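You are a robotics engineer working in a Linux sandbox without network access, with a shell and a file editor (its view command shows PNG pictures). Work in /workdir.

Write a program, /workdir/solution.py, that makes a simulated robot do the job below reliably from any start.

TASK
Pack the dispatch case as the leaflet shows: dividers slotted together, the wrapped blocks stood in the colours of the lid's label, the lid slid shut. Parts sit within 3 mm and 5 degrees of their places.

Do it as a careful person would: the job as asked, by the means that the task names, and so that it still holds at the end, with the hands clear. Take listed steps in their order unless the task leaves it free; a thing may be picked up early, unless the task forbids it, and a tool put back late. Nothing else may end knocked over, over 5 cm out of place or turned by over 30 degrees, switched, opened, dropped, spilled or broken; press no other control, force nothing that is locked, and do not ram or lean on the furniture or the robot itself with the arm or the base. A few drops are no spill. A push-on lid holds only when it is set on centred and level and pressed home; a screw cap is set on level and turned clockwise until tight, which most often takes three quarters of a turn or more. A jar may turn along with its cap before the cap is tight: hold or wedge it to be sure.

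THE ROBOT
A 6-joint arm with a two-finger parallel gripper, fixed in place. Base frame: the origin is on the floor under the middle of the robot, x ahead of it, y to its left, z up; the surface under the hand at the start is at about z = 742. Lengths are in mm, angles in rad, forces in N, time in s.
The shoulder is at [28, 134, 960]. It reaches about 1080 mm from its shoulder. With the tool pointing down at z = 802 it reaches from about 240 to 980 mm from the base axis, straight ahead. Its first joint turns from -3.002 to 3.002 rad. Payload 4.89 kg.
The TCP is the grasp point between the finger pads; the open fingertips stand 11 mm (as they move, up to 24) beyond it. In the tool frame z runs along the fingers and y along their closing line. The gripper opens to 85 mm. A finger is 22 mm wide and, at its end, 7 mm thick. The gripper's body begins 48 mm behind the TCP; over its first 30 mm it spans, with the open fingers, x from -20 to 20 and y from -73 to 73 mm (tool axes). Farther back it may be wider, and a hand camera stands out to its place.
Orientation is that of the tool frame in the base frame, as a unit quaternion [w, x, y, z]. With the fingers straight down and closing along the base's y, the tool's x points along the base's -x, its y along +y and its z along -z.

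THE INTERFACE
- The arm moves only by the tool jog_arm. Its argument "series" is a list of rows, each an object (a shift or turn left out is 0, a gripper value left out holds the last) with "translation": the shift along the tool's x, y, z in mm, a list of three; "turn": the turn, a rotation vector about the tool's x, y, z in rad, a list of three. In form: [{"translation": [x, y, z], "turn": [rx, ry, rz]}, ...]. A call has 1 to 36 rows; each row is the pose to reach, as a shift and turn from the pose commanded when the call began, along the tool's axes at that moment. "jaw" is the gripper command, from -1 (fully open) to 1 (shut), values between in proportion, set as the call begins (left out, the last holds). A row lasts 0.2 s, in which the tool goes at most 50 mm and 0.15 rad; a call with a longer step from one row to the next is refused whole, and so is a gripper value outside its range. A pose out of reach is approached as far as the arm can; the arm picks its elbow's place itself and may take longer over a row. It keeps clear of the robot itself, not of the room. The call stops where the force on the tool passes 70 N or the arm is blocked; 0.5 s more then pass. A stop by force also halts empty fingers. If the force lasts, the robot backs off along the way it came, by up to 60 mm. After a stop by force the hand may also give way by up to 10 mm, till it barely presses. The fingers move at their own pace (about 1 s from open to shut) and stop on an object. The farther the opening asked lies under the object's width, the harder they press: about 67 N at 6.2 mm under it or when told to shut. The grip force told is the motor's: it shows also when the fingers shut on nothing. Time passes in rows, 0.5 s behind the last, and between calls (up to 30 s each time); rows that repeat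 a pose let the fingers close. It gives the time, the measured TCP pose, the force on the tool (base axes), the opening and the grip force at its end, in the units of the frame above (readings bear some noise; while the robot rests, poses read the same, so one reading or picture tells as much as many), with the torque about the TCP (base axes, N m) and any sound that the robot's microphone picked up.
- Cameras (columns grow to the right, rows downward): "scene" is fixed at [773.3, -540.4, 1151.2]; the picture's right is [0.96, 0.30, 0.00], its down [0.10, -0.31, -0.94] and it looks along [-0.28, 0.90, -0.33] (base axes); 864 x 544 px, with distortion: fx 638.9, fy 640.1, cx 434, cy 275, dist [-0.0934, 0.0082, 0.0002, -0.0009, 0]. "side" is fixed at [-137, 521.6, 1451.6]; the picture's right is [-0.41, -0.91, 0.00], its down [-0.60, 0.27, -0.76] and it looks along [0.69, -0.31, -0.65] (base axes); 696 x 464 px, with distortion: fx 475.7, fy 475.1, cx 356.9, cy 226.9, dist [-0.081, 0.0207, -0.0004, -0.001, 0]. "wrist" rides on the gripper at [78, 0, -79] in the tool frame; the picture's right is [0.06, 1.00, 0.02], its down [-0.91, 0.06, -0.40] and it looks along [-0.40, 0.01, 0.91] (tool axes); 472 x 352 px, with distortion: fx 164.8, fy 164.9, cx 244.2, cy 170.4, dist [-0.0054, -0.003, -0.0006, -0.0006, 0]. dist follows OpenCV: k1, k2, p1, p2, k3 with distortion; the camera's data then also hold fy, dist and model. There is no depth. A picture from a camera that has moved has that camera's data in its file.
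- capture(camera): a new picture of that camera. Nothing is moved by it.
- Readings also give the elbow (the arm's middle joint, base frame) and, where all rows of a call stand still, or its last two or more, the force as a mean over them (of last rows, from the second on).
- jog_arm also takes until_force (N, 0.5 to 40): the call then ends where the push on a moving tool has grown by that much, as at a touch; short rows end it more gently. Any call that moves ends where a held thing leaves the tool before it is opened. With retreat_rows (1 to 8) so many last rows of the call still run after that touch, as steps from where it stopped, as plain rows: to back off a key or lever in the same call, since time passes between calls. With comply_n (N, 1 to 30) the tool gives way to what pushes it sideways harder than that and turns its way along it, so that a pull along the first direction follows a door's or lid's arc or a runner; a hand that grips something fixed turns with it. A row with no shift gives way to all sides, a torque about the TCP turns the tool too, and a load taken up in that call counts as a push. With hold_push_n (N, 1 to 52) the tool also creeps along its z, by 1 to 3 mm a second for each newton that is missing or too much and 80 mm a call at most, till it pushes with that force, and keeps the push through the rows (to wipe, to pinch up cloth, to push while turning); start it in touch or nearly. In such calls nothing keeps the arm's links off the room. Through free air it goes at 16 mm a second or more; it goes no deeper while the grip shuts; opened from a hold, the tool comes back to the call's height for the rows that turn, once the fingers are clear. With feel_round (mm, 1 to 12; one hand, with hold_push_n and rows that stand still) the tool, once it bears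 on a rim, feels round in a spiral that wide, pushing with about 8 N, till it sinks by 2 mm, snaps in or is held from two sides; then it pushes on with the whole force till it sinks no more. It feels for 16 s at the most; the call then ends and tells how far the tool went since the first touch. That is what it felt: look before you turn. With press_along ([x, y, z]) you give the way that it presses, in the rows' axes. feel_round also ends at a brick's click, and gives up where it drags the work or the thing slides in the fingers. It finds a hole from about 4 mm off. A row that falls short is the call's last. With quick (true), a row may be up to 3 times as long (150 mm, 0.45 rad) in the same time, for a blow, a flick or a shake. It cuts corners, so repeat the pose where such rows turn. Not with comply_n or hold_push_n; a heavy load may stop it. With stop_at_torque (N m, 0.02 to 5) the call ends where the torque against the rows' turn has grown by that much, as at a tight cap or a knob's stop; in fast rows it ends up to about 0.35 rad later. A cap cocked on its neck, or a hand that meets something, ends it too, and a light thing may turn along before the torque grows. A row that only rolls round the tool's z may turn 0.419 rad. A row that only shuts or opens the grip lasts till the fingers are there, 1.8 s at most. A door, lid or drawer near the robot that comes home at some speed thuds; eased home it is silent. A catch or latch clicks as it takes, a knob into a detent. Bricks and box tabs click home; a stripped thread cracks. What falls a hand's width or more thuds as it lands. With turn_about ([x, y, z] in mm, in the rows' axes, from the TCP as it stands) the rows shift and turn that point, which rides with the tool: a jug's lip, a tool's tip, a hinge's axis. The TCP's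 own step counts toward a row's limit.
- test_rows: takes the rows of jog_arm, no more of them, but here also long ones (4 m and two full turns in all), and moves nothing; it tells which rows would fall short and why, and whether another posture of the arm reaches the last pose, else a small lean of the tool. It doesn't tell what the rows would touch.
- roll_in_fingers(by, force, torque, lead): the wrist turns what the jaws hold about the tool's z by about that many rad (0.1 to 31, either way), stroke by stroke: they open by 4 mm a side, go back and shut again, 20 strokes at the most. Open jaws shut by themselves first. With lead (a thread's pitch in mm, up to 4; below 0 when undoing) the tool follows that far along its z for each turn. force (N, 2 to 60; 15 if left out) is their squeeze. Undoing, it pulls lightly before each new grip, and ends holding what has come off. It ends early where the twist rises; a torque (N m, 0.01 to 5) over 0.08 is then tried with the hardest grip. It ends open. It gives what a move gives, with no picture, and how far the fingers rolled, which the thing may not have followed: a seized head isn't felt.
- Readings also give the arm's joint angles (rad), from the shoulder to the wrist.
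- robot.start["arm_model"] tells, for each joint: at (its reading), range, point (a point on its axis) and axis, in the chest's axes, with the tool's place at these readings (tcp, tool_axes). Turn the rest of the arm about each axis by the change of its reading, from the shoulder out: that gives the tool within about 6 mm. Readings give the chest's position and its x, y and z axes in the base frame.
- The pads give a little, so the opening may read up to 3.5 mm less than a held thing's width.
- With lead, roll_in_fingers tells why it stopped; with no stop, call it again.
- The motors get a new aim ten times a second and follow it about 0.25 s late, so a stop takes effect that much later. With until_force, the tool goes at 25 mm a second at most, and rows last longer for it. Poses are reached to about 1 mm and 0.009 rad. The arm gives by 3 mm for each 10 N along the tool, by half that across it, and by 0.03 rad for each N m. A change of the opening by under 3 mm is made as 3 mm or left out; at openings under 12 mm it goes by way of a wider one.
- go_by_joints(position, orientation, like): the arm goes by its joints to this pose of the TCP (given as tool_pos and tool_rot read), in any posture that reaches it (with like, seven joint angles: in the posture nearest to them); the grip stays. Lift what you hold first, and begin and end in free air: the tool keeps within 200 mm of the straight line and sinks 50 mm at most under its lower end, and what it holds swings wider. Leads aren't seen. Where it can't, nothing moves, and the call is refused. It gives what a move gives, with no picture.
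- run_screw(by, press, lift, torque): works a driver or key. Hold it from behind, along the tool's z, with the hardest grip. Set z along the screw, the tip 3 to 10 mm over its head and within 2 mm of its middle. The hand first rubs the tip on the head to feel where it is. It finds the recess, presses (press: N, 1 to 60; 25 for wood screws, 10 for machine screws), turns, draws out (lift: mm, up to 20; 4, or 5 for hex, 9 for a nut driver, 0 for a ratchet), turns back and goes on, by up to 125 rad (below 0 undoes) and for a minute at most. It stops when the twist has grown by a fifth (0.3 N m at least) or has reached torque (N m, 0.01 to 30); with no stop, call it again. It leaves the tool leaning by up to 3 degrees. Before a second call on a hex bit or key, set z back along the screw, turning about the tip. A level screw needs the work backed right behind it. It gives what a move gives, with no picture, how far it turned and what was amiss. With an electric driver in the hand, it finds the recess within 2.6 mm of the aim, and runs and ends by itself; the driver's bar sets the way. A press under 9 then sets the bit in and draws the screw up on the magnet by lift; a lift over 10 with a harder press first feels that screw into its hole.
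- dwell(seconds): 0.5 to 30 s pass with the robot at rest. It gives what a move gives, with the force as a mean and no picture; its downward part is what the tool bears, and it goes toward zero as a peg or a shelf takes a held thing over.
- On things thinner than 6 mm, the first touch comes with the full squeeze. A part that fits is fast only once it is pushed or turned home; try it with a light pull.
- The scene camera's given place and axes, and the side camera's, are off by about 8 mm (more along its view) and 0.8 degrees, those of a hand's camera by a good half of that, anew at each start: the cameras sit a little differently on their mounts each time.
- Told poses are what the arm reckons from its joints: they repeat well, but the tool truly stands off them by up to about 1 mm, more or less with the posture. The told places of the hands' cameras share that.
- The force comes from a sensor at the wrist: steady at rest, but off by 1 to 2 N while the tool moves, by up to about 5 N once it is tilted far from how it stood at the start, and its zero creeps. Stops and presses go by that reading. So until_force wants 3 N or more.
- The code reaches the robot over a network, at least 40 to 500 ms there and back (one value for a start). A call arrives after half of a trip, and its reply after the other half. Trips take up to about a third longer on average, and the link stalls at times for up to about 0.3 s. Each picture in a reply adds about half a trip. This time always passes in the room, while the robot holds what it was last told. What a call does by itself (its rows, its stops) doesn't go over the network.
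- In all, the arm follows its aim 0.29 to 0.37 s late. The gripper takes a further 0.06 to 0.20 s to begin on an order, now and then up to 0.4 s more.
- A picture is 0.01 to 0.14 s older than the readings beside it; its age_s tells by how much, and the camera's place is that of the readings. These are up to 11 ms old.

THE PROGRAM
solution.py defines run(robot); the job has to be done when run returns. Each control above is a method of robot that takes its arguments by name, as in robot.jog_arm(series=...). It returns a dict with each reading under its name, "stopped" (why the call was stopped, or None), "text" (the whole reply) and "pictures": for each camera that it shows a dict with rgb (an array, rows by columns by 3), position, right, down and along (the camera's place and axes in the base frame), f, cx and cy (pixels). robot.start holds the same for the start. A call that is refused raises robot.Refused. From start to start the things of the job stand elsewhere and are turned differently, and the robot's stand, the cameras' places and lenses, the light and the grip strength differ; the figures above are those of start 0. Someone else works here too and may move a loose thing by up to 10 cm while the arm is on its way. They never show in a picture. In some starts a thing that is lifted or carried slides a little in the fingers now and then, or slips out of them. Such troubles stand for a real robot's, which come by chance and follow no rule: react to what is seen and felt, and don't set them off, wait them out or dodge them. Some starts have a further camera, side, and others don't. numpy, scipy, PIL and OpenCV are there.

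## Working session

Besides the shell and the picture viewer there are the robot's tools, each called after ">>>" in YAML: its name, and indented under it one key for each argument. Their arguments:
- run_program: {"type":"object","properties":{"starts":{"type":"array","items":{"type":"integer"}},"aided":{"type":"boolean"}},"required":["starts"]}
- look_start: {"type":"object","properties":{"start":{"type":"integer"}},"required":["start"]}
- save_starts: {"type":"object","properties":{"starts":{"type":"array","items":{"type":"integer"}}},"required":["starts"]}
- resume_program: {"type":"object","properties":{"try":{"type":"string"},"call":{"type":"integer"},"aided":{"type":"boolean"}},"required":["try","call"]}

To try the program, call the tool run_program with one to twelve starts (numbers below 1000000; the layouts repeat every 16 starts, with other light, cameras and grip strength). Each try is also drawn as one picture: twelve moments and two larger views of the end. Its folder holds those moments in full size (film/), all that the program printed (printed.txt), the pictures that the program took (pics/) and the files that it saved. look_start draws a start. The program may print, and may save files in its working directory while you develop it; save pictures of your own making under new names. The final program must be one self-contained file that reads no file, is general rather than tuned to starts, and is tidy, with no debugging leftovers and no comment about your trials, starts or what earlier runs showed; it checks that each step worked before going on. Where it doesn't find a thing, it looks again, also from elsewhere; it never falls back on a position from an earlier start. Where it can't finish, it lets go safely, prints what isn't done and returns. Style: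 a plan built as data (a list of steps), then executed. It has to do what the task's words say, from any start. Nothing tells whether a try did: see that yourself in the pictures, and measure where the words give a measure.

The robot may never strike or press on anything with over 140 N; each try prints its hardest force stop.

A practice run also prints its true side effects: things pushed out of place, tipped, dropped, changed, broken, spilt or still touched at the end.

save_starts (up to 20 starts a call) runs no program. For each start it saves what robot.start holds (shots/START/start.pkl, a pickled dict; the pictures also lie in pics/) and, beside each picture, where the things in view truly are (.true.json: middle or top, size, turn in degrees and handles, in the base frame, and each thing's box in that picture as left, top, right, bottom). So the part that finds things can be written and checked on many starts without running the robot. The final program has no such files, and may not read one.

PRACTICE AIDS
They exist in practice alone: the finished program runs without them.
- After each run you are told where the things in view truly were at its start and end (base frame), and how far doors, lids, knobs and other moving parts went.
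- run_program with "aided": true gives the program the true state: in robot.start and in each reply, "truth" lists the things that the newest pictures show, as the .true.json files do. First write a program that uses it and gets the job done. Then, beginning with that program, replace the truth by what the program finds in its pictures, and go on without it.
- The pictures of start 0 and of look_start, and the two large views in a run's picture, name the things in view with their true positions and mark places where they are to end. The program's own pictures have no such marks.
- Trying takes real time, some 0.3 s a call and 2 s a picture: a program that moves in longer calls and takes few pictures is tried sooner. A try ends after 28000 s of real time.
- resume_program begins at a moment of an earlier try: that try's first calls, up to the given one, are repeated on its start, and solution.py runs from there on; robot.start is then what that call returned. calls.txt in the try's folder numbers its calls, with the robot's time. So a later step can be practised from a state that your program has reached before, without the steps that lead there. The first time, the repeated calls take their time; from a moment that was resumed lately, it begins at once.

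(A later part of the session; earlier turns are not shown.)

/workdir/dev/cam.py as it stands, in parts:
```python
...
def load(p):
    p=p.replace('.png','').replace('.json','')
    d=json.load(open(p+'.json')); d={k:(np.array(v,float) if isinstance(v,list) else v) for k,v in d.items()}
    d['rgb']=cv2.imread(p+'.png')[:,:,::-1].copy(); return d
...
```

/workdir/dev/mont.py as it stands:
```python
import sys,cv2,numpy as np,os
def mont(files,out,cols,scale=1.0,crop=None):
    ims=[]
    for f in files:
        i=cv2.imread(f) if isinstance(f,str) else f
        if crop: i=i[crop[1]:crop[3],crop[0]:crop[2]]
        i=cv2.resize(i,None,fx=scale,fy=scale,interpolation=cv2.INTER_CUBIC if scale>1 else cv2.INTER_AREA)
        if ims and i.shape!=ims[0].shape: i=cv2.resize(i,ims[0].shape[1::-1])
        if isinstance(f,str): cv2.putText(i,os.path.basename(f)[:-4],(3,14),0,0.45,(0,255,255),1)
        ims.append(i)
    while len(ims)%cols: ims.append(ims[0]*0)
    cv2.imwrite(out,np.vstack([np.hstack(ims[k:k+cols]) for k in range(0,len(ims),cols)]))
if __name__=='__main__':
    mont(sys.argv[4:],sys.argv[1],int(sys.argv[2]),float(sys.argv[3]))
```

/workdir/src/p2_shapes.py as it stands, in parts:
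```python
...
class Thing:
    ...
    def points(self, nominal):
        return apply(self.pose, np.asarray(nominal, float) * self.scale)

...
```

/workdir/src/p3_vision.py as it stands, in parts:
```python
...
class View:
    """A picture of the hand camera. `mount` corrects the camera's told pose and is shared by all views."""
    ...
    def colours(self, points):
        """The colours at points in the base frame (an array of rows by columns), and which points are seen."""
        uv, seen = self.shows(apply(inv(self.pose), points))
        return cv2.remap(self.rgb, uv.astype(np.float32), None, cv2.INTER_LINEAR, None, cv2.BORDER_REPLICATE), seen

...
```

```bash
cd /workdir && cat dev/lib.py dev/t1.py dev/t3.py dev/t4.py; cat solution.py | tail -120
```

```text
import glob,sys,time,pickle
sys.path.insert(0,'/workdir/dev')
for f in sorted(glob.glob('/workdir/src/p*.py')): exec(compile(open(f).read(),f,'exec'))
from mont import mont
np.set_printoptions(precision=2,suppress=True,linewidth=200)
def draw(view,things,k=2,mask=True):
    im=cv2.resize(view.rgb[...,::-1].astype('u1'),None,fx=k,fy=k,interpolation=cv2.INTER_CUBIC)
    if mask:
        m=cv2.resize(view.free.astype('u1'),None,fx=k,fy=k); cv2.drawContours(im,cv2.findContours(m,cv2.RETR_LIST,1)[0],-1,(255,0,0),1)
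    for t in things:
        P=t.points(t.shape.points); uv,s=view.shows(apply(inv(view.pose),P)); s&=~t.hides(view.pose[:3,3],P)
        for u in ((uv[s]+.5)*k-.5).round().astype(int): cv2.circle(im,tuple(map(int,u)),0 if k<3 else 1,(0,255,0),-1)
    return im
def desc(t): return f"{t.kind} {t.colour} {t.pose[:3,3]} yaw {np.degrees(yaw_of(t.pose)):.1f} s {t.scale:.3f} sc {t.score:.2f}"
from lib import *
out={}
for s in (0,1,3,6,7,8,10,13):
    T,log=pickle.load(open(f'/workdir/runs/007_start{s}/data.pkl','rb'))
    mount=np.eye(4); V=[View(p,tool,op,mount) for tag,p,tool,op,aim in log]
    t0=time.time()
    v=V[0]
    cs=candidates('lid',[v],v.pose[:2,3],450,742,1.0,3,cell=3)
    cs=[(c.score,settle(c,[v],(8,8,15,0,0,.1,0))) for c in cs]
    print(s,[(round(a,2),round(b.score,2)) for a,b in cs],round(time.time()-t0,1))
    lid=max((c for _,c in cs),key=lambda c:c.score)
    tc=[t for t in T if 'case' in t['name']][0]
    sc=calibrate(mount,[(lid,v) for v in V[:14]],(10,8,6,4,2.5,1.5))
    print('  ',desc(lid),round(sc,2),'mount',mount[:3,3],rotvec(mount)*1000,'true z',tc['foot_top_z'],round(tc['size'][0]/155,3),round(time.time()-t0,1))
    cs=candidates('case',V[:14],lid.xy,350,lid.pose[2,3],lid.scale,3,cell=3,period=2*PI)
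    cs=[(c.score,settle(replace(c,pose=c.pose@turn(z=a)),V[:14])) for c in cs for a in (0,PI)]
    print('  ',[(round(a,2),round(float(b.score),2)) for a,b in cs],round(time.time()-t0,1))
    case=max((c for _,c in cs),key=lambda c:c.score)
    sc=calibrate(mount,[(t,v) for v in V[:14] for t in (lid,case)],(2.5,1.5,1.5))
    print('  ',desc(case),round(sc,2),'mount',mount[:3,3],rotvec(mount)*1000,tc['centre'],tc['yaw'],'rim-touch',round(case.at(z=RIM)[2,3]-(log[16][2][2,3]-24),2))
    out[s]=(mount,lid.pose,case.pose,case.scale)
    if s==6: mont([draw(V[k],[lid,case]) for k in (3,11,14,15)],'a.png',2)
pickle.dump(out,open('cal.pkl','wb'))
from lib import *
C=pickle.load(open('cal.pkl','rb'))
for s in (0,1,3,6,7,8,10,13):
    T,log=pickle.load(open(f'/workdir/runs/007_start{s}/data.pkl','rb'))
    mount,lp,cp,sc=C[s]; V=[View(p,tool,op,mount) for tag,p,tool,op,aim in log][:14]
    for kind,n,per,ap in (('block',40,PI/2,15),('long',6,PI,20),('short',20,PI,20)):
        t0=time.time()
        cs=candidates(kind,V,cp[:2,3],520 if kind=='block' else 400,cp[2,3],sc,n,period=per,apart=ap); t1=time.time()
        r=[]
        for c in cs:
            f=settle(c,V,reaches=(2.5,1.5))
            tr=[(np.linalg.norm(f.xy-t['centre'][:2]),t['name'][:2]) for t in T if kind in t['name']]
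            r.append(f"{c.score:.2f}/{f.score:.2f}"[1:]+(f"{min(tr)[1]}{min(tr)[0]:.0f}" if min(tr)[0]<10 else ''))
        print(s,kind,round(t1-t0,1),round(time.time()-t1,1),' '.join(x for i,x in enumerate(r) if i<(18 if kind=='block' else 6) or len(x)>9))
from lib import *
C=pickle.load(open('cal.pkl','rb')); ims=[]
for s in (0,1,3,6,7,8,10,13):
    T,log=pickle.load(open(f'/workdir/runs/007_start{s}/data.pkl','rb'))
    mount,lp,cp,sc=C[s]; V=[View(p,tool,op,mount) for tag,p,tool,op,aim in log][:16]
    z=cp[2,3]
    g=plane_grid((lp[:2,3]+cp[:2,3])/2,220,z,8)
    tab=[]
    allc=np.vstack([c[k] for c,k in (v.colours(g) for v in V)]); L=np.log(allc+10); m=np.median(L,0)
    for _ in range(10): w=np.exp(-.5*(((L-m)-(L-m).mean(1,keepdims=True)*.7)**2).sum(1)/.06**2); m=w@L/w.sum()
    for v in V:
        c,k=v.colours(g); L=np.log(c[k]+10); mm=m
        for _ in range(6): w=np.exp(-.5*(((L-mm)-(L-mm).mean(1,keepdims=True)*.7)**2).sum(1)/.06**2)+1e-30; mm=w@L/w.sum()
        tab.append(mm)
    tab=np.array(tab); print(s,np.exp(m)-10,(tab-m).mean(1))
    lid=Thing('lid',lp,sc)
    P=lid.points([[(i*33+np.sign(i)*4,j*29,6) for i in COLUMNS] for j in ROWS])
    cols=np.nanmedian([np.where(k[...,None],np.log(c+10)-t,np.nan) for (c,k),t in zip((v.colours(P) for v in V),tab)],0)
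    f=lambda c:f"({c.mean():.2f},{c[0]-c[2]:.2f},{c[1]-c[0]/2-c[2]/2:.2f})"
    print('   label',*[f(c) for c in cols[0,:3]])
    r=[]
    for t in sorted(T,key=lambda t:t['name']):
        kind=[k for k in ('block','long','short') if k in t['name']]
        if not kind: continue
        th=Thing(kind[0],shift(*t['centre'][:2],z+t['foot_top_z'][0]-T[0]['foot_top_z'][0])@turn(z=np.radians(t['yaw'])),sc)
        if kind[0]=='block': P=th.points([[(a,b,h) for a in(-5,5) for b in (-5,5) for h in (10,20,30,40)]])
        else: P=th.points([[(a,0,31) for a in (-50,-45,-25,-20,-15,-10,10,15,20,25,45,50)]])
        cs=np.vstack([np.log(c[k]+10)-tt for (c,k),tt in zip((v.colours(P) for v in V),tab)])
        r.append(t['name'][:2]+f(np.median(cs,0)))
    print('  ',*r[::1])
    t0=time.time()
    H=np.zeros((221,221))
    fg=[]
    for v,t in zip(V,tab):
        d=np.log(v.rgb+10)-t; m=d.mean(2); ch=np.linalg.norm(d-m[...,None],axis=2)
        fg.append(cv2.dilate(((ch>.09)|(m>.25)|(m<-.45)).astype('u1'),np.ones((2,2)))>0)
    for h in range(10,200,15):
        g=plane_grid(cp[:2,3],550,z+h,5); n=0;o=0
        for v,fm in zip(V,fg):
            uv,k=v.shows(apply(inv(v.pose),g)); n=n+k; o=o+k*cv2.remap(fm.astype('u1'),uv.astype('f4'),None,0)
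        H[(o>=n-0.1*n)&(n>=3)]=h
    g=plane_grid(cp[:2,3],550,z,2.5)
    O=np.nanmedian([np.where(k[...,None],c,np.nan) for c,k in (v.colours(g) for v in V)],0)
    if s in (6,7,8,13): ims+=[np.nan_to_num(O)[::-1,:,::-1].astype('u1'),cv2.resize(cv2.applyColorMap((H*1.3).astype('u1'),cv2.COLORMAP_TURBO),(441,441),interpolation=0)[::-1]]
mont(ims,'a.png',4)


def fingertip(opening):
    """How far the fingertips stand beyond the TCP: they swing on links of 57.5 mm."""
    return np.sqrt(57.5 ** 2 - (opening / 2 - 5.7) ** 2) - 33.0


class Arm:
    """Moves the tool to poses in the base frame and keeps the latest readings."""

    def __init__(self, robot):
        self.robot = robot
        start = robot.start
        self.shoulder = np.add(start["chest position"], start["arm_model"]["point"][0])
        self.read(start)
        self.aim = self.pose.copy()

    def read(self, reply):
        w, x, y, z = reply["tool_rot"]
        self.pose = shift(*reply["tool_pos"])
        self.pose[:3, :3] = Rotation.from_quat([x, y, z, w]).as_matrix()
        self.opening = reply["opening"]
        self.force = np.array(reply.get("mean force", reply["ft_force"]), float)
        self.torque = np.array(reply["torque"], float)

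    def bearing(self, point):
        return np.arctan2(point[1] - self.shoulder[1], point[0] - self.shoulder[0])

    def posture(self, pose):
        """For a tool pose: the first joint's angle, the last joint's, and the reach that the arm has to spare."""
        x, z = pose[:3, 0], pose[:3, 2]
        wrist = pose[:3, 3] - HAND_LENGTH * z - self.shoulder
        pan = np.arctan2(wrist[1], wrist[0]) - np.arcsin(min(1.0, WRIST_ASIDE / np.hypot(*wrist[:2])))
        link = np.cross(z, [-np.sin(pan), np.cos(pan), 0.0])
        link /= np.linalg.norm(link)
        end = wrist - WRIST_LINK * link
        roll = np.arctan2(x @ np.cross(link, z), -x @ link)
        return pan, roll, UPPER_ARM + FOREARM - np.hypot(end[:2] @ unit(pan), end[2])

    def reaches(self, *poses):
        return all(abs(roll) < ROLL_LIMIT and spare > 5 for _, roll, spare in map(self.posture, poses))

    def path(self, goal, step):
        """Poses from the present aim to the goal, turning the way round that the last joint allows."""
        (pan0, roll0, _), (pan1, roll1, _) = self.posture(self.aim), self.posture(goal)
        about = wrap(pan1 - pan0) - (roll1 - roll0)
        spin = about + wrap(yaw_of(goal) - yaw_of(self.aim) - about)
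        rest = rotvec(inv(self.aim) @ turn(z=-spin) @ goal)
        way = goal[:3, 3] - self.aim[:3, 3]
        count = int(max(np.linalg.norm(way) / step, (abs(spin) + np.linalg.norm(rest)) / 0.145) - 1e-6) + 1
        poses = []
        for part in np.arange(1, count + 1) / count:
            pose = turn(z=spin * part) @ self.aim @ turn(*rest * part)
            pose[:3, 3] = self.aim[:3, 3] + way * part
            poses.append(pose)
        return poses

    def follow(self, poses, **options):
        """Goes through the poses, one row each. False if the arm stopped or fell short."""
        for first in range(0, len(poses), 36):
            part = poses[first:first + 36]
            steps = [inv(self.aim) @ pose for pose in part]
            rows = [{"translation": s[:3, 3].tolist(), "turn": rotvec(s).tolist()} for s in steps]
            reply = self.robot.jog_arm(series=rows, **options)
            self.read(reply)
            if reply["stopped"] or "out of reach" in reply["text"]:
                self.aim = self.pose.copy()
                return False
            self.aim = part[-1]
        return True

    def move(self, goal, step=45.0, rest=0, **options):
        """Goes straight to the goal by `step` mm a row and stands there for `rest` rows."""
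        return self.follow(self.path(goal, step) + [goal] * rest, **options)

    def move_by(self, way, **options):
        return self.move(shift(*way) @ self.aim, **options)

    def jaws(self, opening):
        self.follow([self.aim], jaw=jaw_command(opening))


def jaw_command(opening):
    return float(np.clip(1 - 2 * opening / FULL_OPENING, -1, 1))

import pickle
def run(robot):
    a=Arm(robot); rad=np.radians
    T=robot.start['truth']
    case=[t for t in T if 'case' in t['name']][0]
    c=np.array(case['centre'][:2]); z0=case['foot_top_z'][0]; O=a.shoulder[:2]
    log=[]
    def cap(tag):
        o=robot.capture(camera='wrist'); log.append((tag,o['pictures']['wrist'],a.pose.copy(),a.opening,a.aim.copy()))
    def at(xy,z,rel,tilt=0,**k):
        if not a.move(pointing_down(*xy,z,a.bearing(xy)+PI+rel,tilt),rest=1,**k): print('short',len(log))
    S=robot.start['pictures']['scene']; aim=(S['position']+S['along']*(800-S['position'][2])/S['along'][2])[:2]
    at(O+unit(a.bearing(aim))*480,742+300,0,0.2); cap('lookout')
    az=a.bearing(c); r=np.linalg.norm(c-O)
    for d in (250,50,-130,-300,-470):
        at(O+unit(az+d/r)*(r-80),742+190,0,0.15); cap('arc')
    for d,rel in ((-330,1.57),(-150,1.57),(-220,-1.57),(200,-1.57)):
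        at(O+unit(az+d/r)*(r-(0 if d<0 else 100)),742+190,rel); cap('arc2')
    l=O+unit(az)*(r-130)
    for rel in (-2.6,-1.1,0.5,2.0):
        at(l,742+125,rel); cap('cal')
    def rel_of(xy,yaw,per): return wrap(rad(yaw)-a.bearing(xy)-PI,per)
    at(c,z0+125,rel_of(c,case['yaw'],np.pi),jaw=1); cap('case')
    at(c,z0+125,rel_of(c,case['yaw']+90,np.pi),jaw=1); cap('case')
    w=c-unit(rad(case['yaw']))*(case['size'][0]/2-5)
    at(w,z0+125,rel_of(w,case['yaw'],np.pi))
    top=case['foot_top_z'][1]
    a.move_by([0,0,top+30-a.aim[2,3]])
    a.move_by([0,0,-15],step=1,until_force=5); print('touch',round(a.pose[2,3]-top,1),a.force); cap('touch')
    a.move_by([0,0,40])
    for name in ('long','short','silver','dark'):
        t=min([t for t in T if name in t['name']],key=lambda t:np.linalg.norm(t['centre'][:2])); p=np.array(t['centre'][:2])
        rel=rel_of(p,t['yaw'],np.pi if 'div' in t['name'] else np.pi/2)
        at(p,z0+140,rel,jaw=0); at(p,z0+115,rel); cap(name); at(p,z0+140,rel)
    pickle.dump((T,log),open('data.pkl','wb'))
```

```bash
cd /workdir && ls runs runs/004_start9 runs/004_start9/pics | head -120; cat runs/004_start9/printed.txt | head -50
```

```text
runs:
002_start8
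003_start9
004_start9
006_start10
006_start3
006_start6
006_start8
007_start0
007_start1
007_start10
007_start13
007_start3
007_start6
007_start7
007_start8

runs/004_start9:
calls.txt
film
film.png
pics
printed.txt
solution.py

runs/004_start9/pics:
000_scene.json
000_scene.png
000_side.json
000_side.png
000_wrist.json
000_wrist.png
005_scene.json
005_scene.png
006_wrist.json
006_wrist.png
009_scene.json
009_scene.png
010_wrist.json
010_wrist.png
013_scene.json
013_scene.png
014_wrist.json
014_wrist.png
016_scene.json
016_scene.png
020_wrist.json
020_wrist.png
024_wrist.json
024_wrist.png
027_wrist.json
027_wrist.png
030_scene.json
030_scene.png
032_scene.json
032_scene.png
034_scene.json
034_scene.png
045_wrist.json
045_wrist.png
048_wrist.json
048_wrist.png
052_wrist.json
052_wrist.png
055_scene.json
055_scene.png
057_scene.json
057_scene.png
059_scene.json
059_scene.png
070_wrist.json
070_wrist.png
073_wrist.json
073_wrist.png
077_wrist.json
077_wrist.png
080_scene.json
080_scene.png
082_scene.json
082_scene.png
104_wrist.json
104_wrist.png
107_wrist.json
107_wrist.png
111_wrist.json
111_wrist.png
113_scene.json
113_scene.png
115_scene.json
115_scene.png
117_scene.json
117_scene.png
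119_scene.json
119_scene.png
128_wrist.json
128_wrist.png
131_wrist.json
131_wrist.png
135_wrist.json
135_wrist.png
137_scene.json
137_scene.png
139_scene.json
139_scene.png
141_scene.json
141_scene.png
143_scene.json
143_scene.png
145_scene.json
145_scene.png
go [ 699.03  150.28 1040.32] err [ 0.17 -0.78 -0.42] rerr mrad [ 1.63  3.65 -1.14] F [0.3, -0.1, -0.8] open 85.3 q6 0.864 None t 3.0 [] 0.96
go [ 699.03  150.28 1040.32] err [-0.03 -0.48 -0.32] rerr mrad [-1.83  0.81 -1.14] F [-0.2, 0.4, -0.8] open 85.3 q6 0.867 None t 4.1 [] 0.36
go [ 699.03  150.28 1010.32] err [-0.13 -0.38  0.38] rerr mrad [-1.83  0.81 -1.14] F [0.2, -0.2, -0.1] open 85.3 q6 0.867 None t 5.4 [] 0.42
go [ 699.03  150.28 1010.32] err [-0.13 -0.38 -0.02] rerr mrad [-1.83  0.81 -1.14] F [0.0, -0.4, -0.1] open 23.5 q6 0.867 None t 7.8 [] 0.62
go [ 699.03  150.28 1010.32] err [-0.13 -0.38 -0.02] rerr mrad [-1.83  0.81 -1.14] F [-0.4, -0.4, -0.2] open 23.5 q6 0.867 None t 9.1 [] 0.43
go [ 699.03  150.28 1010.32] err [-0.13 -0.38 -0.02] rerr mrad [-1.83  0.81 -1.14] F [-0.4, 0.0, -0.1] open 0.0 q6 0.867 None t 11.1 [] 0.58
go [ 699.03  150.28 1010.32] err [-0.13 -0.38 -0.02] rerr mrad [-1.83  0.81 -1.14] F [0.0, -0.1, 0.1] open 0.0 q6 0.867 None t 12.4 [] 0.57
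go [ 699.03  150.28 1010.32] err [-0.13 -0.38  0.08] rerr mrad [-1.15 -2.58 -3.83] F [-0.1, 0.1, -0.4] open 0.0 q6 -0.703 None t 16.4 [] 1.39
go [ 29.5 726.5 990. ] err [ 1.5  0.  -0.7] rerr mrad [0.09 2.   3.23] F [0.3, 0.5, -0.2] open 29.9 q6 1.51 None t 22.5 [] 2.08
go [ 29.5 726.5 840. ] err [ 0.1  0.1 -0.4] rerr mrad [0.09 2.   3.23] F [-0.3, -0.5, 0.0] open 29.9 q6 1.511 None t 25.1 [] 1.17
go [ 29.5 726.5 790. ] err [ 0.1  0.1 -0.4] rerr mrad [-1.91  2.09  3.23] F [0.0, -0.4, -0.3] open 29.9 q6 1.511 None t 27.1 [] 0.64
go [ 29.5 726.5 790. ] err [ 0.1  0.1 -0.4] rerr mrad [-1.91  2.09  3.23] F [0.0, -0.5, -0.3] open 6.1 q6 1.511 None t 29.0 [] 0.9
go [ 29.5 726.5 840. ] err [ 0.5  0.4 -0.7] rerr mrad [-1.91  2.09  3.23] F [-0.2, 0.6, -1.2] open 6.1 q6 1.51 None t 31.1 [] 1.06
go [ 29.5 726.5 990. ] err [ 0.5  0.1 -0.8] rerr mrad [-1.91  2.09  3.23] F [0.4, -0.7, -0.9] open 6.1 q6 1.511 None t 32.8 [] 0.87
go [ 731.3   114.33 1093.22] err [ 0.1  -0.53 -0.02] rerr mrad [-0.72  1.87 -1.25] F [0.5, -0.7, -0.1] open 6.1 q6 -0.761 None t 38.3 [] 3.2
go [ 744.21   99.95 1098.38] err [-0.41  0.05  0.02] rerr mrad [-1.83  0.81 -1.14] F [-0.5, -0.9, -0.2] open 6.1 q6 0.789 None t 42.1 [] 1.83
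go [ 731.3   114.33 1133.22] err [-0.5   0.17  0.48] rerr mrad [-0.28 -3.99 -4.82] F [0.0, -0.6, -0.5] open 6.1 q6 0.113 None t 44.5 [] 1.16
go [ 29.5 726.5 990. ] err [1.5 0.4 0.2] rerr mrad [-4.    0.17  1.23] F [-0.1, -0.3, -0.4] open 6.1 q6 1.511 None t 50.8 [] 3.44
go [ 29.5 726.5 820. ] err [ 1.1 -0.1 -0.6] rerr mrad [-4.    0.17  1.23] F [0.4, -0.1, 0.5] open 6.1 q6 1.511 None t 52.5 [] 1.18
go [ 29.5 726.5 790. ] err [ 1.3  0.4 -0.1] rerr mrad [-4.    0.17  1.23] F [-0.8, 0.1, 0.1] open 6.1 q6 1.511 None t 54.5 [] 1.12
go [ 29.5 726.5 790. ] err [ 1.3  0.4 -0.1] rerr mrad [-4.    0.17  1.23] F [-0.6, -0.1, 0.1] open 29.9 q6 1.511 None t 56.2 [] 0.67
go [ 29.5 726.5 990. ] err [ 1.3  0.1 -0.6] rerr mrad [-4.    0.17  1.23] F [0.3, -0.6, -0.9] open 29.9 q6 1.511 None t 59.0 [] 1.23
go [  6. 657. 990.] err [ 0.   0.3 -1.3] rerr mrad [-2.    0.09  1.23] F [0.3, -0.5, -0.7] open 29.9 q6 1.532 None t 60.3 [] 0.44
go [  6. 657. 840.] err [ 0.3  0.6 -1. ] rerr mrad [-5.99  0.26  1.23] F [0.3, -0.7, -0.7] open 29.9 q6 1.532 None t 62.0 [] 0.59
go [  6. 657. 790.] err [ 0.4  0.4 -0.6] rerr mrad [-4.    0.17  1.23] F [0.5, -0.3, 0.6] open 29.9 q6 1.532 None t 63.9 [] 0.57
go [  6. 657. 790.] err [ 0.4  0.3 -0.7] rerr mrad [-4.    0.17  1.23] F [0.4, 0.0, 0.4] open 6.1 q6 1.532 None t 65.6 [] 0.77
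go [  6. 657. 840.] err [ 0.2  0.  -0.5] rerr mrad [-4.    0.17  1.23] F [-0.1, 0.0, -0.8] open 6.1 q6 1.532 None t 67.9 [] 1.13
go [  6. 657. 990.] err [ 0.1  0.2 -0.5] rerr mrad [-4.    0.17  1.23] F [0.0, -0.3, -0.1] open 6.1 q6 1.532 None t 69.6 [] 1.28
go [ 750.66   92.76 1100.97] err [ 0.04 -0.56 -0.77] rerr mrad [-1.43  3.73  0.62] F [0.3, -0.1, -0.5] open 6.1 q6 -0.792 None t 75.1 [] 2.99
go [ 750.66   92.76 1100.97] err [-0.16 -0.16 -0.47] rerr mrad [3.45 2.84 1.5 ] F [0.3, -0.9, -0.6] open 6.1 q6 0.777 None t 78.8 [] 1.87
go [ 744.21   99.95 1138.38] err [ 0.19 -0.55 -0.09] rerr mrad [ 1.99 -0.14 -2.68] F [0.1, -0.1, -0.6] open 6.1 q6 0.091 None t 81.4 [] 1.19
go [  6. 657. 990.] err [ 1.  -0.2 -0.8] rerr mrad [-2.    0.09 -4.76] F [0.6, 0.3, -0.4] open 6.1 q6 1.539 None t 87.7 [] 3.13
go [  6. 657. 820.] err [ 0.7 -0.1  0. ] rerr mrad [-2.    0.09  3.23] F [0.6, -1.0, -0.4] open 6.1 q6 1.531 None t 90.3 [] 1.5
go [  6. 657. 790.] err [ 0.7 -0.1 -0.2] rerr mrad [-2.    0.09  3.23] F [0.2, 0.2, 0.8] open 6.1 q6 1.531 None t 92.4 [] 1.07
go [  6. 657. 790.] err [ 0.7 -0.1 -0.3] rerr mrad [-2.    0.09  3.23] F [-0.2, 0.1, 1.0] open 29.9 q6 1.531 None t 93.9 [] 0.62
go [  6. 657. 990.] err [-0.1 -0.5 -0.6] rerr mrad [0.   0.   3.23] F [0.0, -0.3, -0.3] open 29.9 q6 1.532 None t 95.8 [] 0.89
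go [303. 612. 990.] err [-0.1  0.   0.2] rerr mrad [ 0.71  6.29 -1.72] F [-0.1, 0.2, 0.7] open 44.9 q6 0.569 None t 98.0 [] 0.8
go [303. 612. 862.] err [ 0.   0.  -0.1] rerr mrad [-0.83  3.91 -1.72] F [0.4, -0.4, 0.0] open 44.9 q6 0.571 None t 99.5 [] 0.52
go [303. 612. 812.] err [ 0.3 -0.3  0.1] rerr mrad [-0.83  3.91 -1.72] F [-0.3, -0.3, -0.6] open 44.9 q6 0.569 None t 101.4 [] 0.62
go [303. 612. 812.] err [ 0.3 -0.3  0.1] rerr mrad [ 1.54  2.37 -1.72] F [-0.1, -0.1, 0.1] open 24.5 q6 0.569 None t 103.3 [] 0.9
go [303. 612. 862.] err [ 0.3 -0.3 -0.3] rerr mrad [-0.83  3.91 -1.72] F [0.0, 0.0, -0.8] open 24.1 q6 0.569 None t 105.7 [] 1.2
go [303. 612. 990.] err [ 0.  -0.5 -0.4] rerr mrad [-0.83  3.91 -1.72] F [0.1, 0.5, -0.8] open 24.1 q6 0.571 None t 107.1 [] 1.2
go [ 750.66   92.76 1110.97] err [ 0.34 -0.46  0.23] rerr mrad [-0.44 -4.45 -3.83] F [0.3, 0.1, -1.1] open 24.1 q6 -0.789 None t 111.9 [] 2.69
go [ 750.66   92.76 1130.97] err [ 0.14 -0.06  0.13] rerr mrad [ 3.73 -2.46  4.8 ] F [-0.4, 0.3, -0.1] open 24.1 q6 0.176 None t 114.6 [] 1.58
go [303. 612. 990.] err [ 0.  -0.  -0.2] rerr mrad [-1.96 -0.42 -1.72] F [0.5, 0.1, -0.2] open 24.1 q6 0.572 None t 119.0 [] 2.66
go [303. 612. 842.] err [ 0.3  0.2 -0.2] rerr mrad [ 0.    0.   -1.72] F [-0.1, 0.3, -0.7] open 24.1 q6 0.572 None t 120.7 [] 1.06
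go [303. 612. 812.] err [ 0.3 -0.2  1.6] rerr mrad [ 0.    0.   -1.72] F [-1.6, -2.1, 3.1] open 24.1 q6 0.571 None t 122.7 [] 1.23
go [303. 612. 812.] err [ 0.3 -0.2  1.6] rerr mrad [ 0.    0.   -4.09] F [-0.2, -0.6, -1.0] open 44.9 q6 0.571 None t 124.6 [] 1.17
go [303. 612. 990.] err [-0.1 -0.4 -0.8] rerr mrad [ 0.    0.   -4.09] F [0.4, 0.1, -0.4] open 44.9 q6 0.572 None t 126.3 [] 0.6
go [173. 560. 840.] err [-0.2  0.5 -0.2] rerr mrad [-1.95 -0.43 -3.11] F [0.0, -0.6, 0.0] open 56.1 q6 0.703 None t 128.2 [] 0.66
```

View /workdir/start0/pics/000_scene.png

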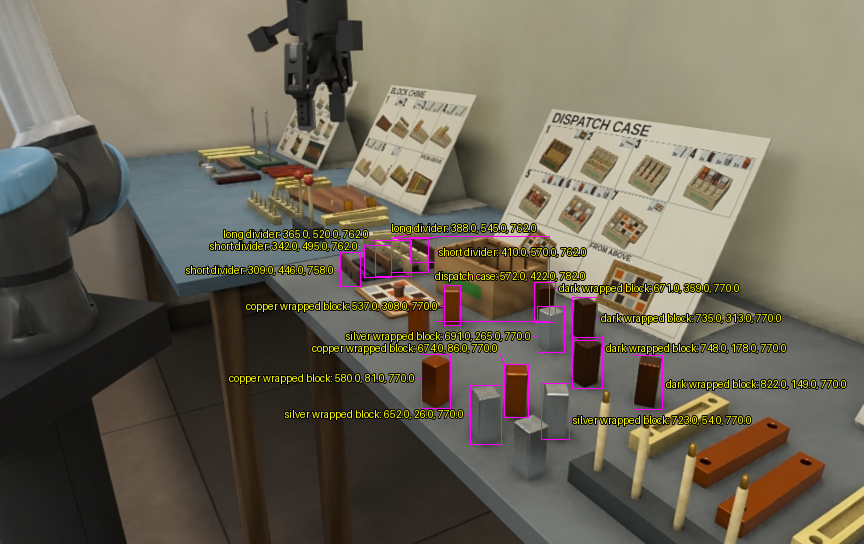

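View /workdir/dev/a.png

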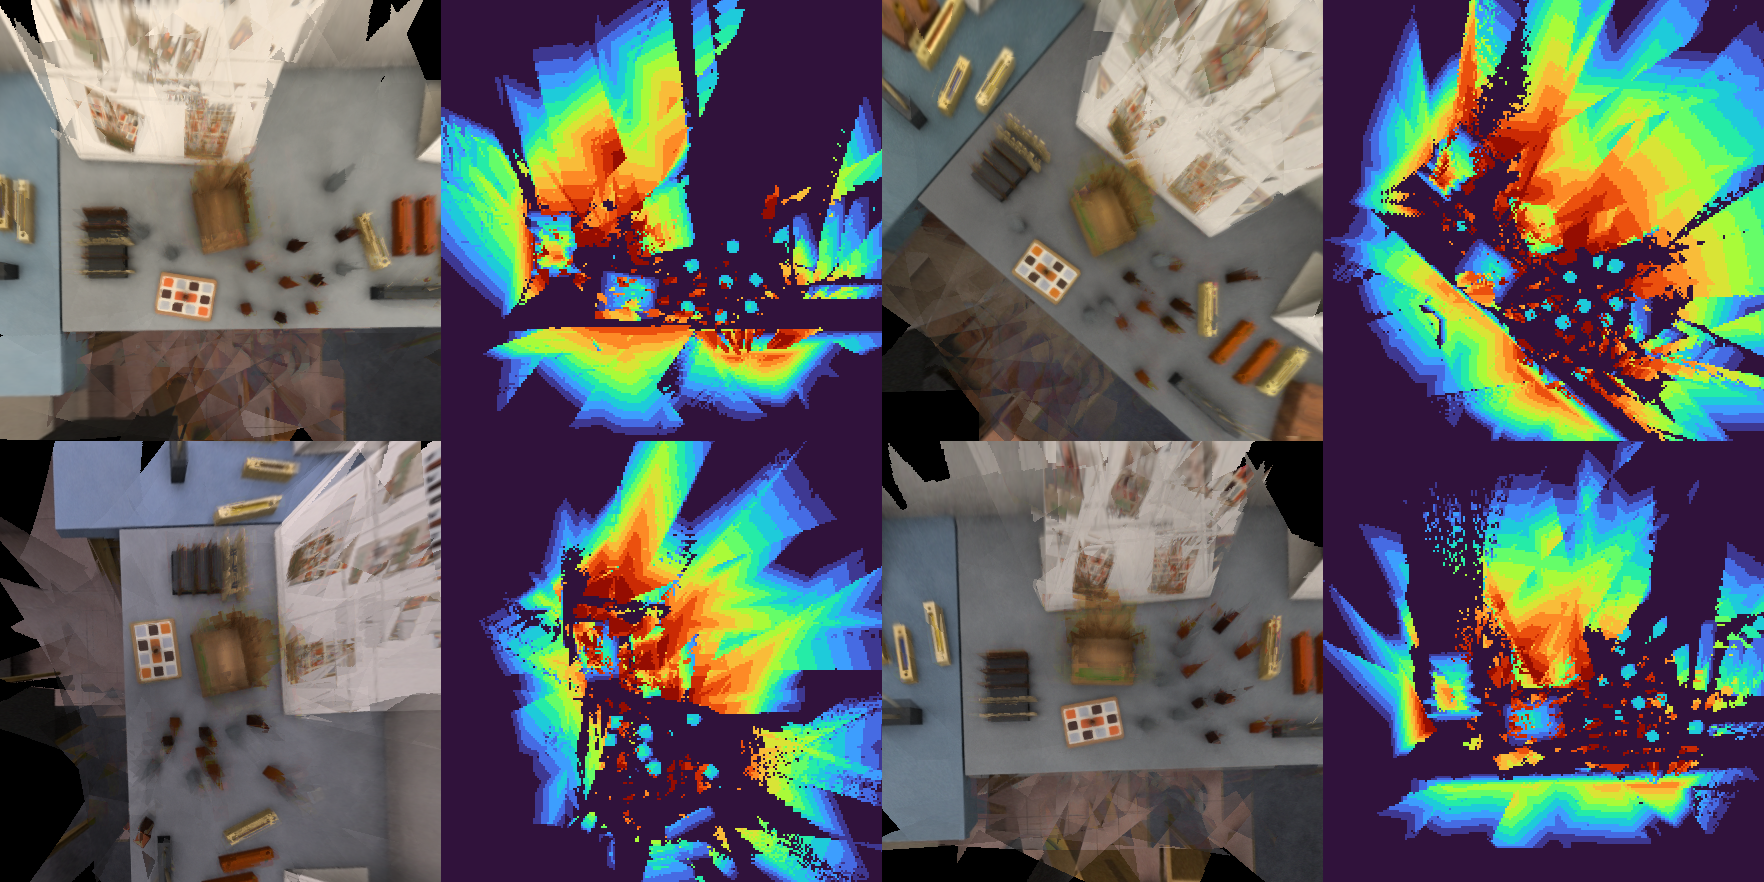

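```bash
cd /workdir && cat dev/mont.py; P=runs/004_start9/pics; python3 dev/mont.py dev/a.png 3 1.3 $P/020_wrist.png $P/027_wrist.png $P/052_wrist.png $P/077_wrist.png $P/107_wrist.png $P/111_wrist.png $P/131_wrist.png $P/135_wrist.png $P/014_wrist.png
```

```text
import sys,cv2,numpy as np,os
def mont(files,out,cols,scale=1.0,crop=None):
    ims=[]
    for f in files:
        i=cv2.imread(f) if isinstance(f,str) else f
        if crop: i=i[crop[1]:crop[3],crop[0]:crop[2]]
        i=cv2.resize(i,None,fx=scale,fy=scale,interpolation=cv2.INTER_CUBIC if scale>1 else cv2.INTER_AREA)
        if ims and i.shape!=ims[0].shape: i=cv2.resize(i,ims[0].shape[1::-1])
        if isinstance(f,str): cv2.putText(i,os.path.basename(f)[:-4],(3,14),0,0.45,(0,255,255),1)
        ims.append(i)
    while len(ims)%cols: ims.append(ims[0]*0)
    cv2.imwrite(out,np.vstack([np.hstack(ims[k:k+cols]) for k in range(0,len(ims),cols)]))
if __name__=='__main__':
    mont(sys.argv[4:],sys.argv[1],int(sys.argv[2]),float(sys.argv[3]))
```

View /workdir/dev/a.png

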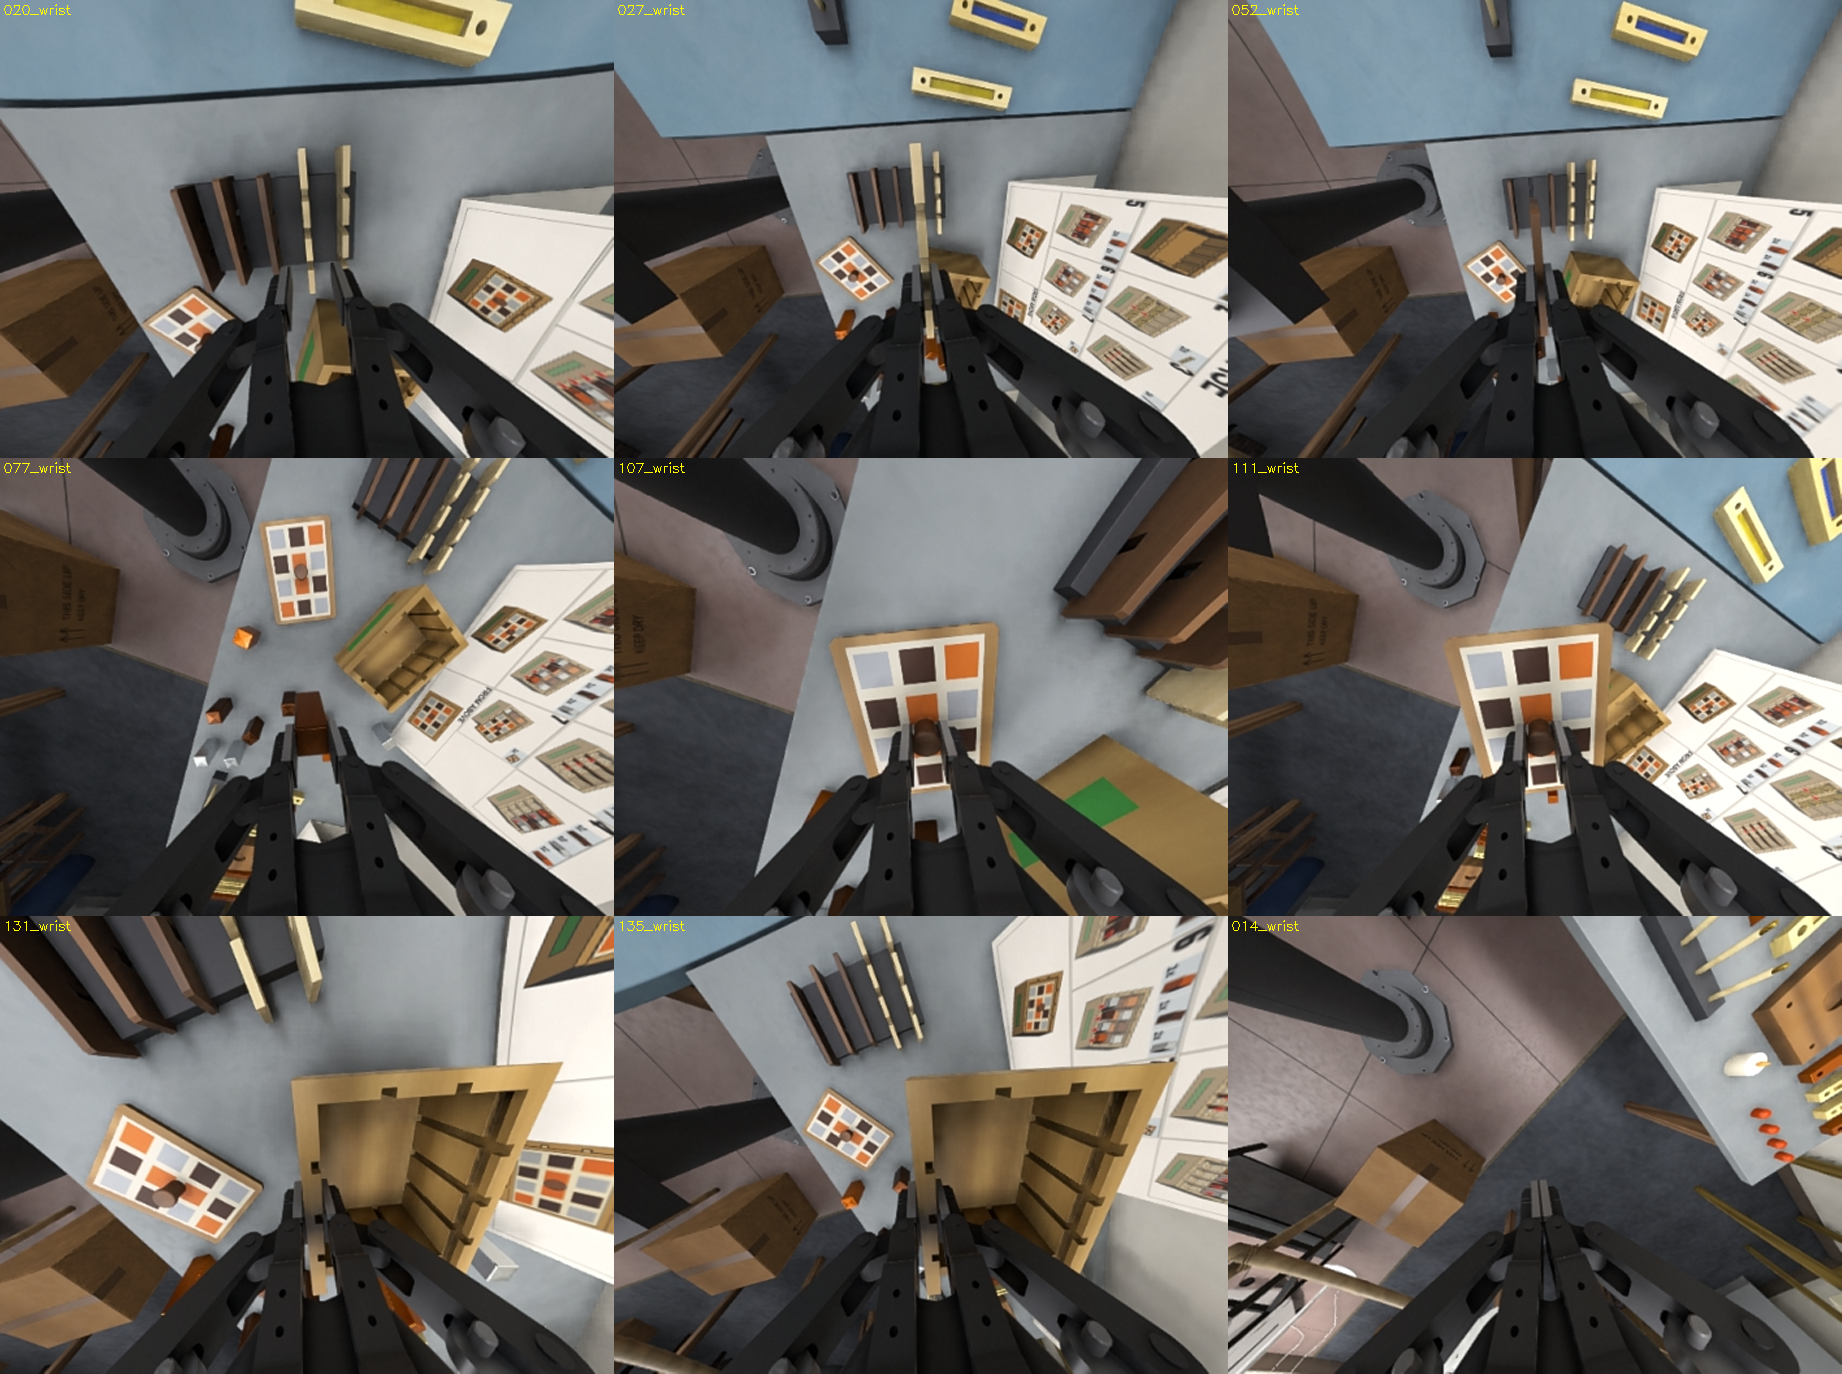

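View /workdir/dev/leaf.png

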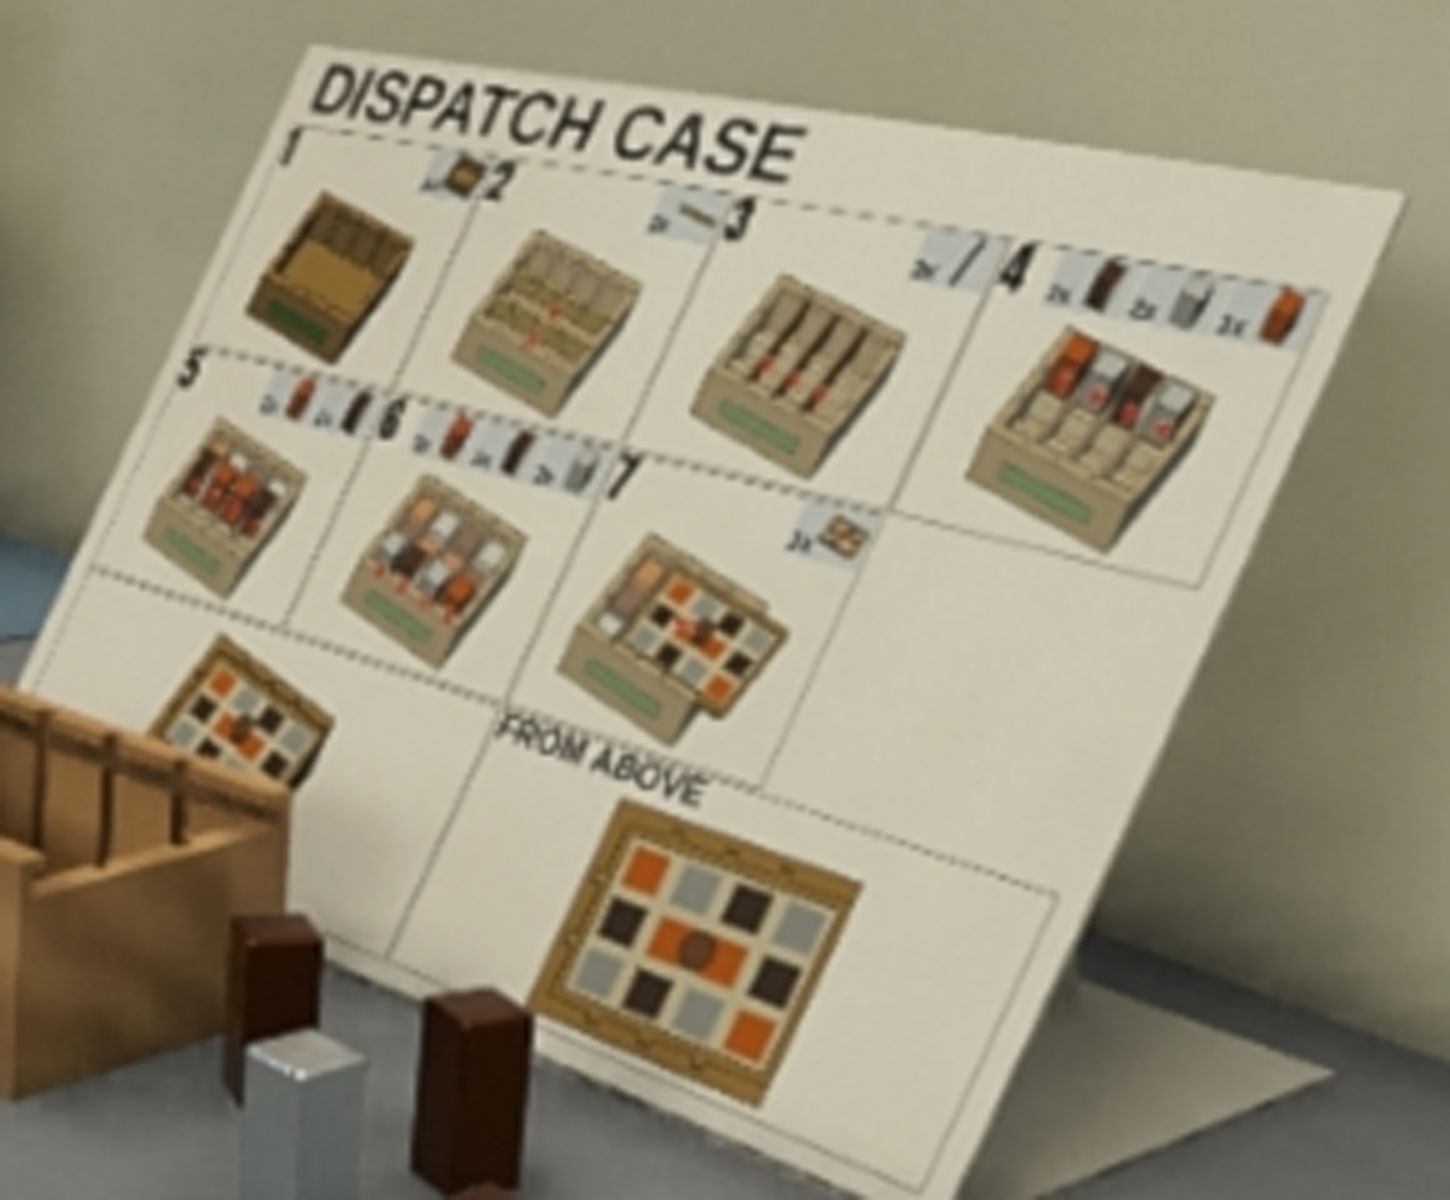

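```bash
cd /workdir/dev && cat > t5.py <<'E'
from lib import *
import json
C=pickle.load(open('cal.pkl','rb')); ims=[];lids=[]
for s in (0,1,3,6,7,8,10,13):
    T,log=pickle.load(open(f'/workdir/runs/007_start{s}/data.pkl','rb'))
    mount,lp,cp,sc=C[s]; V=[View(p,tool,op,mount) for tag,p,tool,op,aim in log][:16]
    ims+=[V[0].rgb[...,::-1].astype('u1')]
    lid=Thing('lid',lp,sc)
    x,y=np.meshgrid(np.arange(-80,80,.35),np.arange(60,-60,-.35))
    P=lid.points(np.dstack([x,y,x*0+6]))
    O=np.nanmean([np.where(k[...,None],c,np.nan) for c,k in (v.colours(P) for v in V[10:14]+V[2:3])],0)
    lids.append(np.nan_to_num(O)[...,::-1].astype('u1'))
mont(ims+lids,'a.png',4)
for s in range(16):
    S=pickle.load(open(f'/workdir/shots/{s}/start.pkl','rb'))
    f=glob.glob(f'/workdir/shots/{s}/**/*scene*.true.json',recursive=True)[0]; T=json.load(open(f))
    T=T if isinstance(T,list) else T['things']
    c=[t for t in T if 'case' in t['name']][0]; p=np.array(c['centre'][:2])-(60,0)
    az=np.degrees(np.arctan2(p[1],p[0]))
    print(s,S['tool_pos'],'az',round(az),'r',round(np.hypot(*p)),'entry rel',round((c['yaw']-az+180)%360-180))
E
python3 t5.py 2>&1 | grep -v Warn
```

```text
0 [386.5, 215.5, 1053.3] az 39 r 663 entry rel -76
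1 [152.0, 421.1, 1083.7] az 81 r 675 entry rel 106
2 [455.2, 421.3, 1020.4] az 72 r 799 entry rel -84
3 [552.0, 270.2, 1014.3] az 70 r 806 entry rel -48
4 [343.8, 459.9, 1038.7] az 74 r 661 entry rel 102
5 [485.8, 364.1, 1004.1] az 70 r 760 entry rel -52
6 [-67.0, 432.0, 1110.8] az 71 r 676 entry rel 30
7 [311.3, 519.5, 1089.9] az 37 r 680 entry rel -103
8 [472.7, 357.9, 1021.1] az 21 r 552 entry rel -100
9 [290.1, 338.6, 1037.3] az 77 r 769 entry rel -98
10 [484.7, 266.5, 1013.1] az 72 r 753 entry rel -75
11 [543.9, 136.1, 1097.7] az 31 r 615 entry rel -75
12 [549.8, 104.1, 1005.1] az 40 r 647 entry rel -71
13 [343.1, 349.4, 1073.4] az 78 r 791 entry rel -79
14 [454.9, -154.6, 1049.7] az 30 r 640 entry rel 73
15 [434.0, 236.1, 1100.1] az 82 r 790 entry rel -66
```

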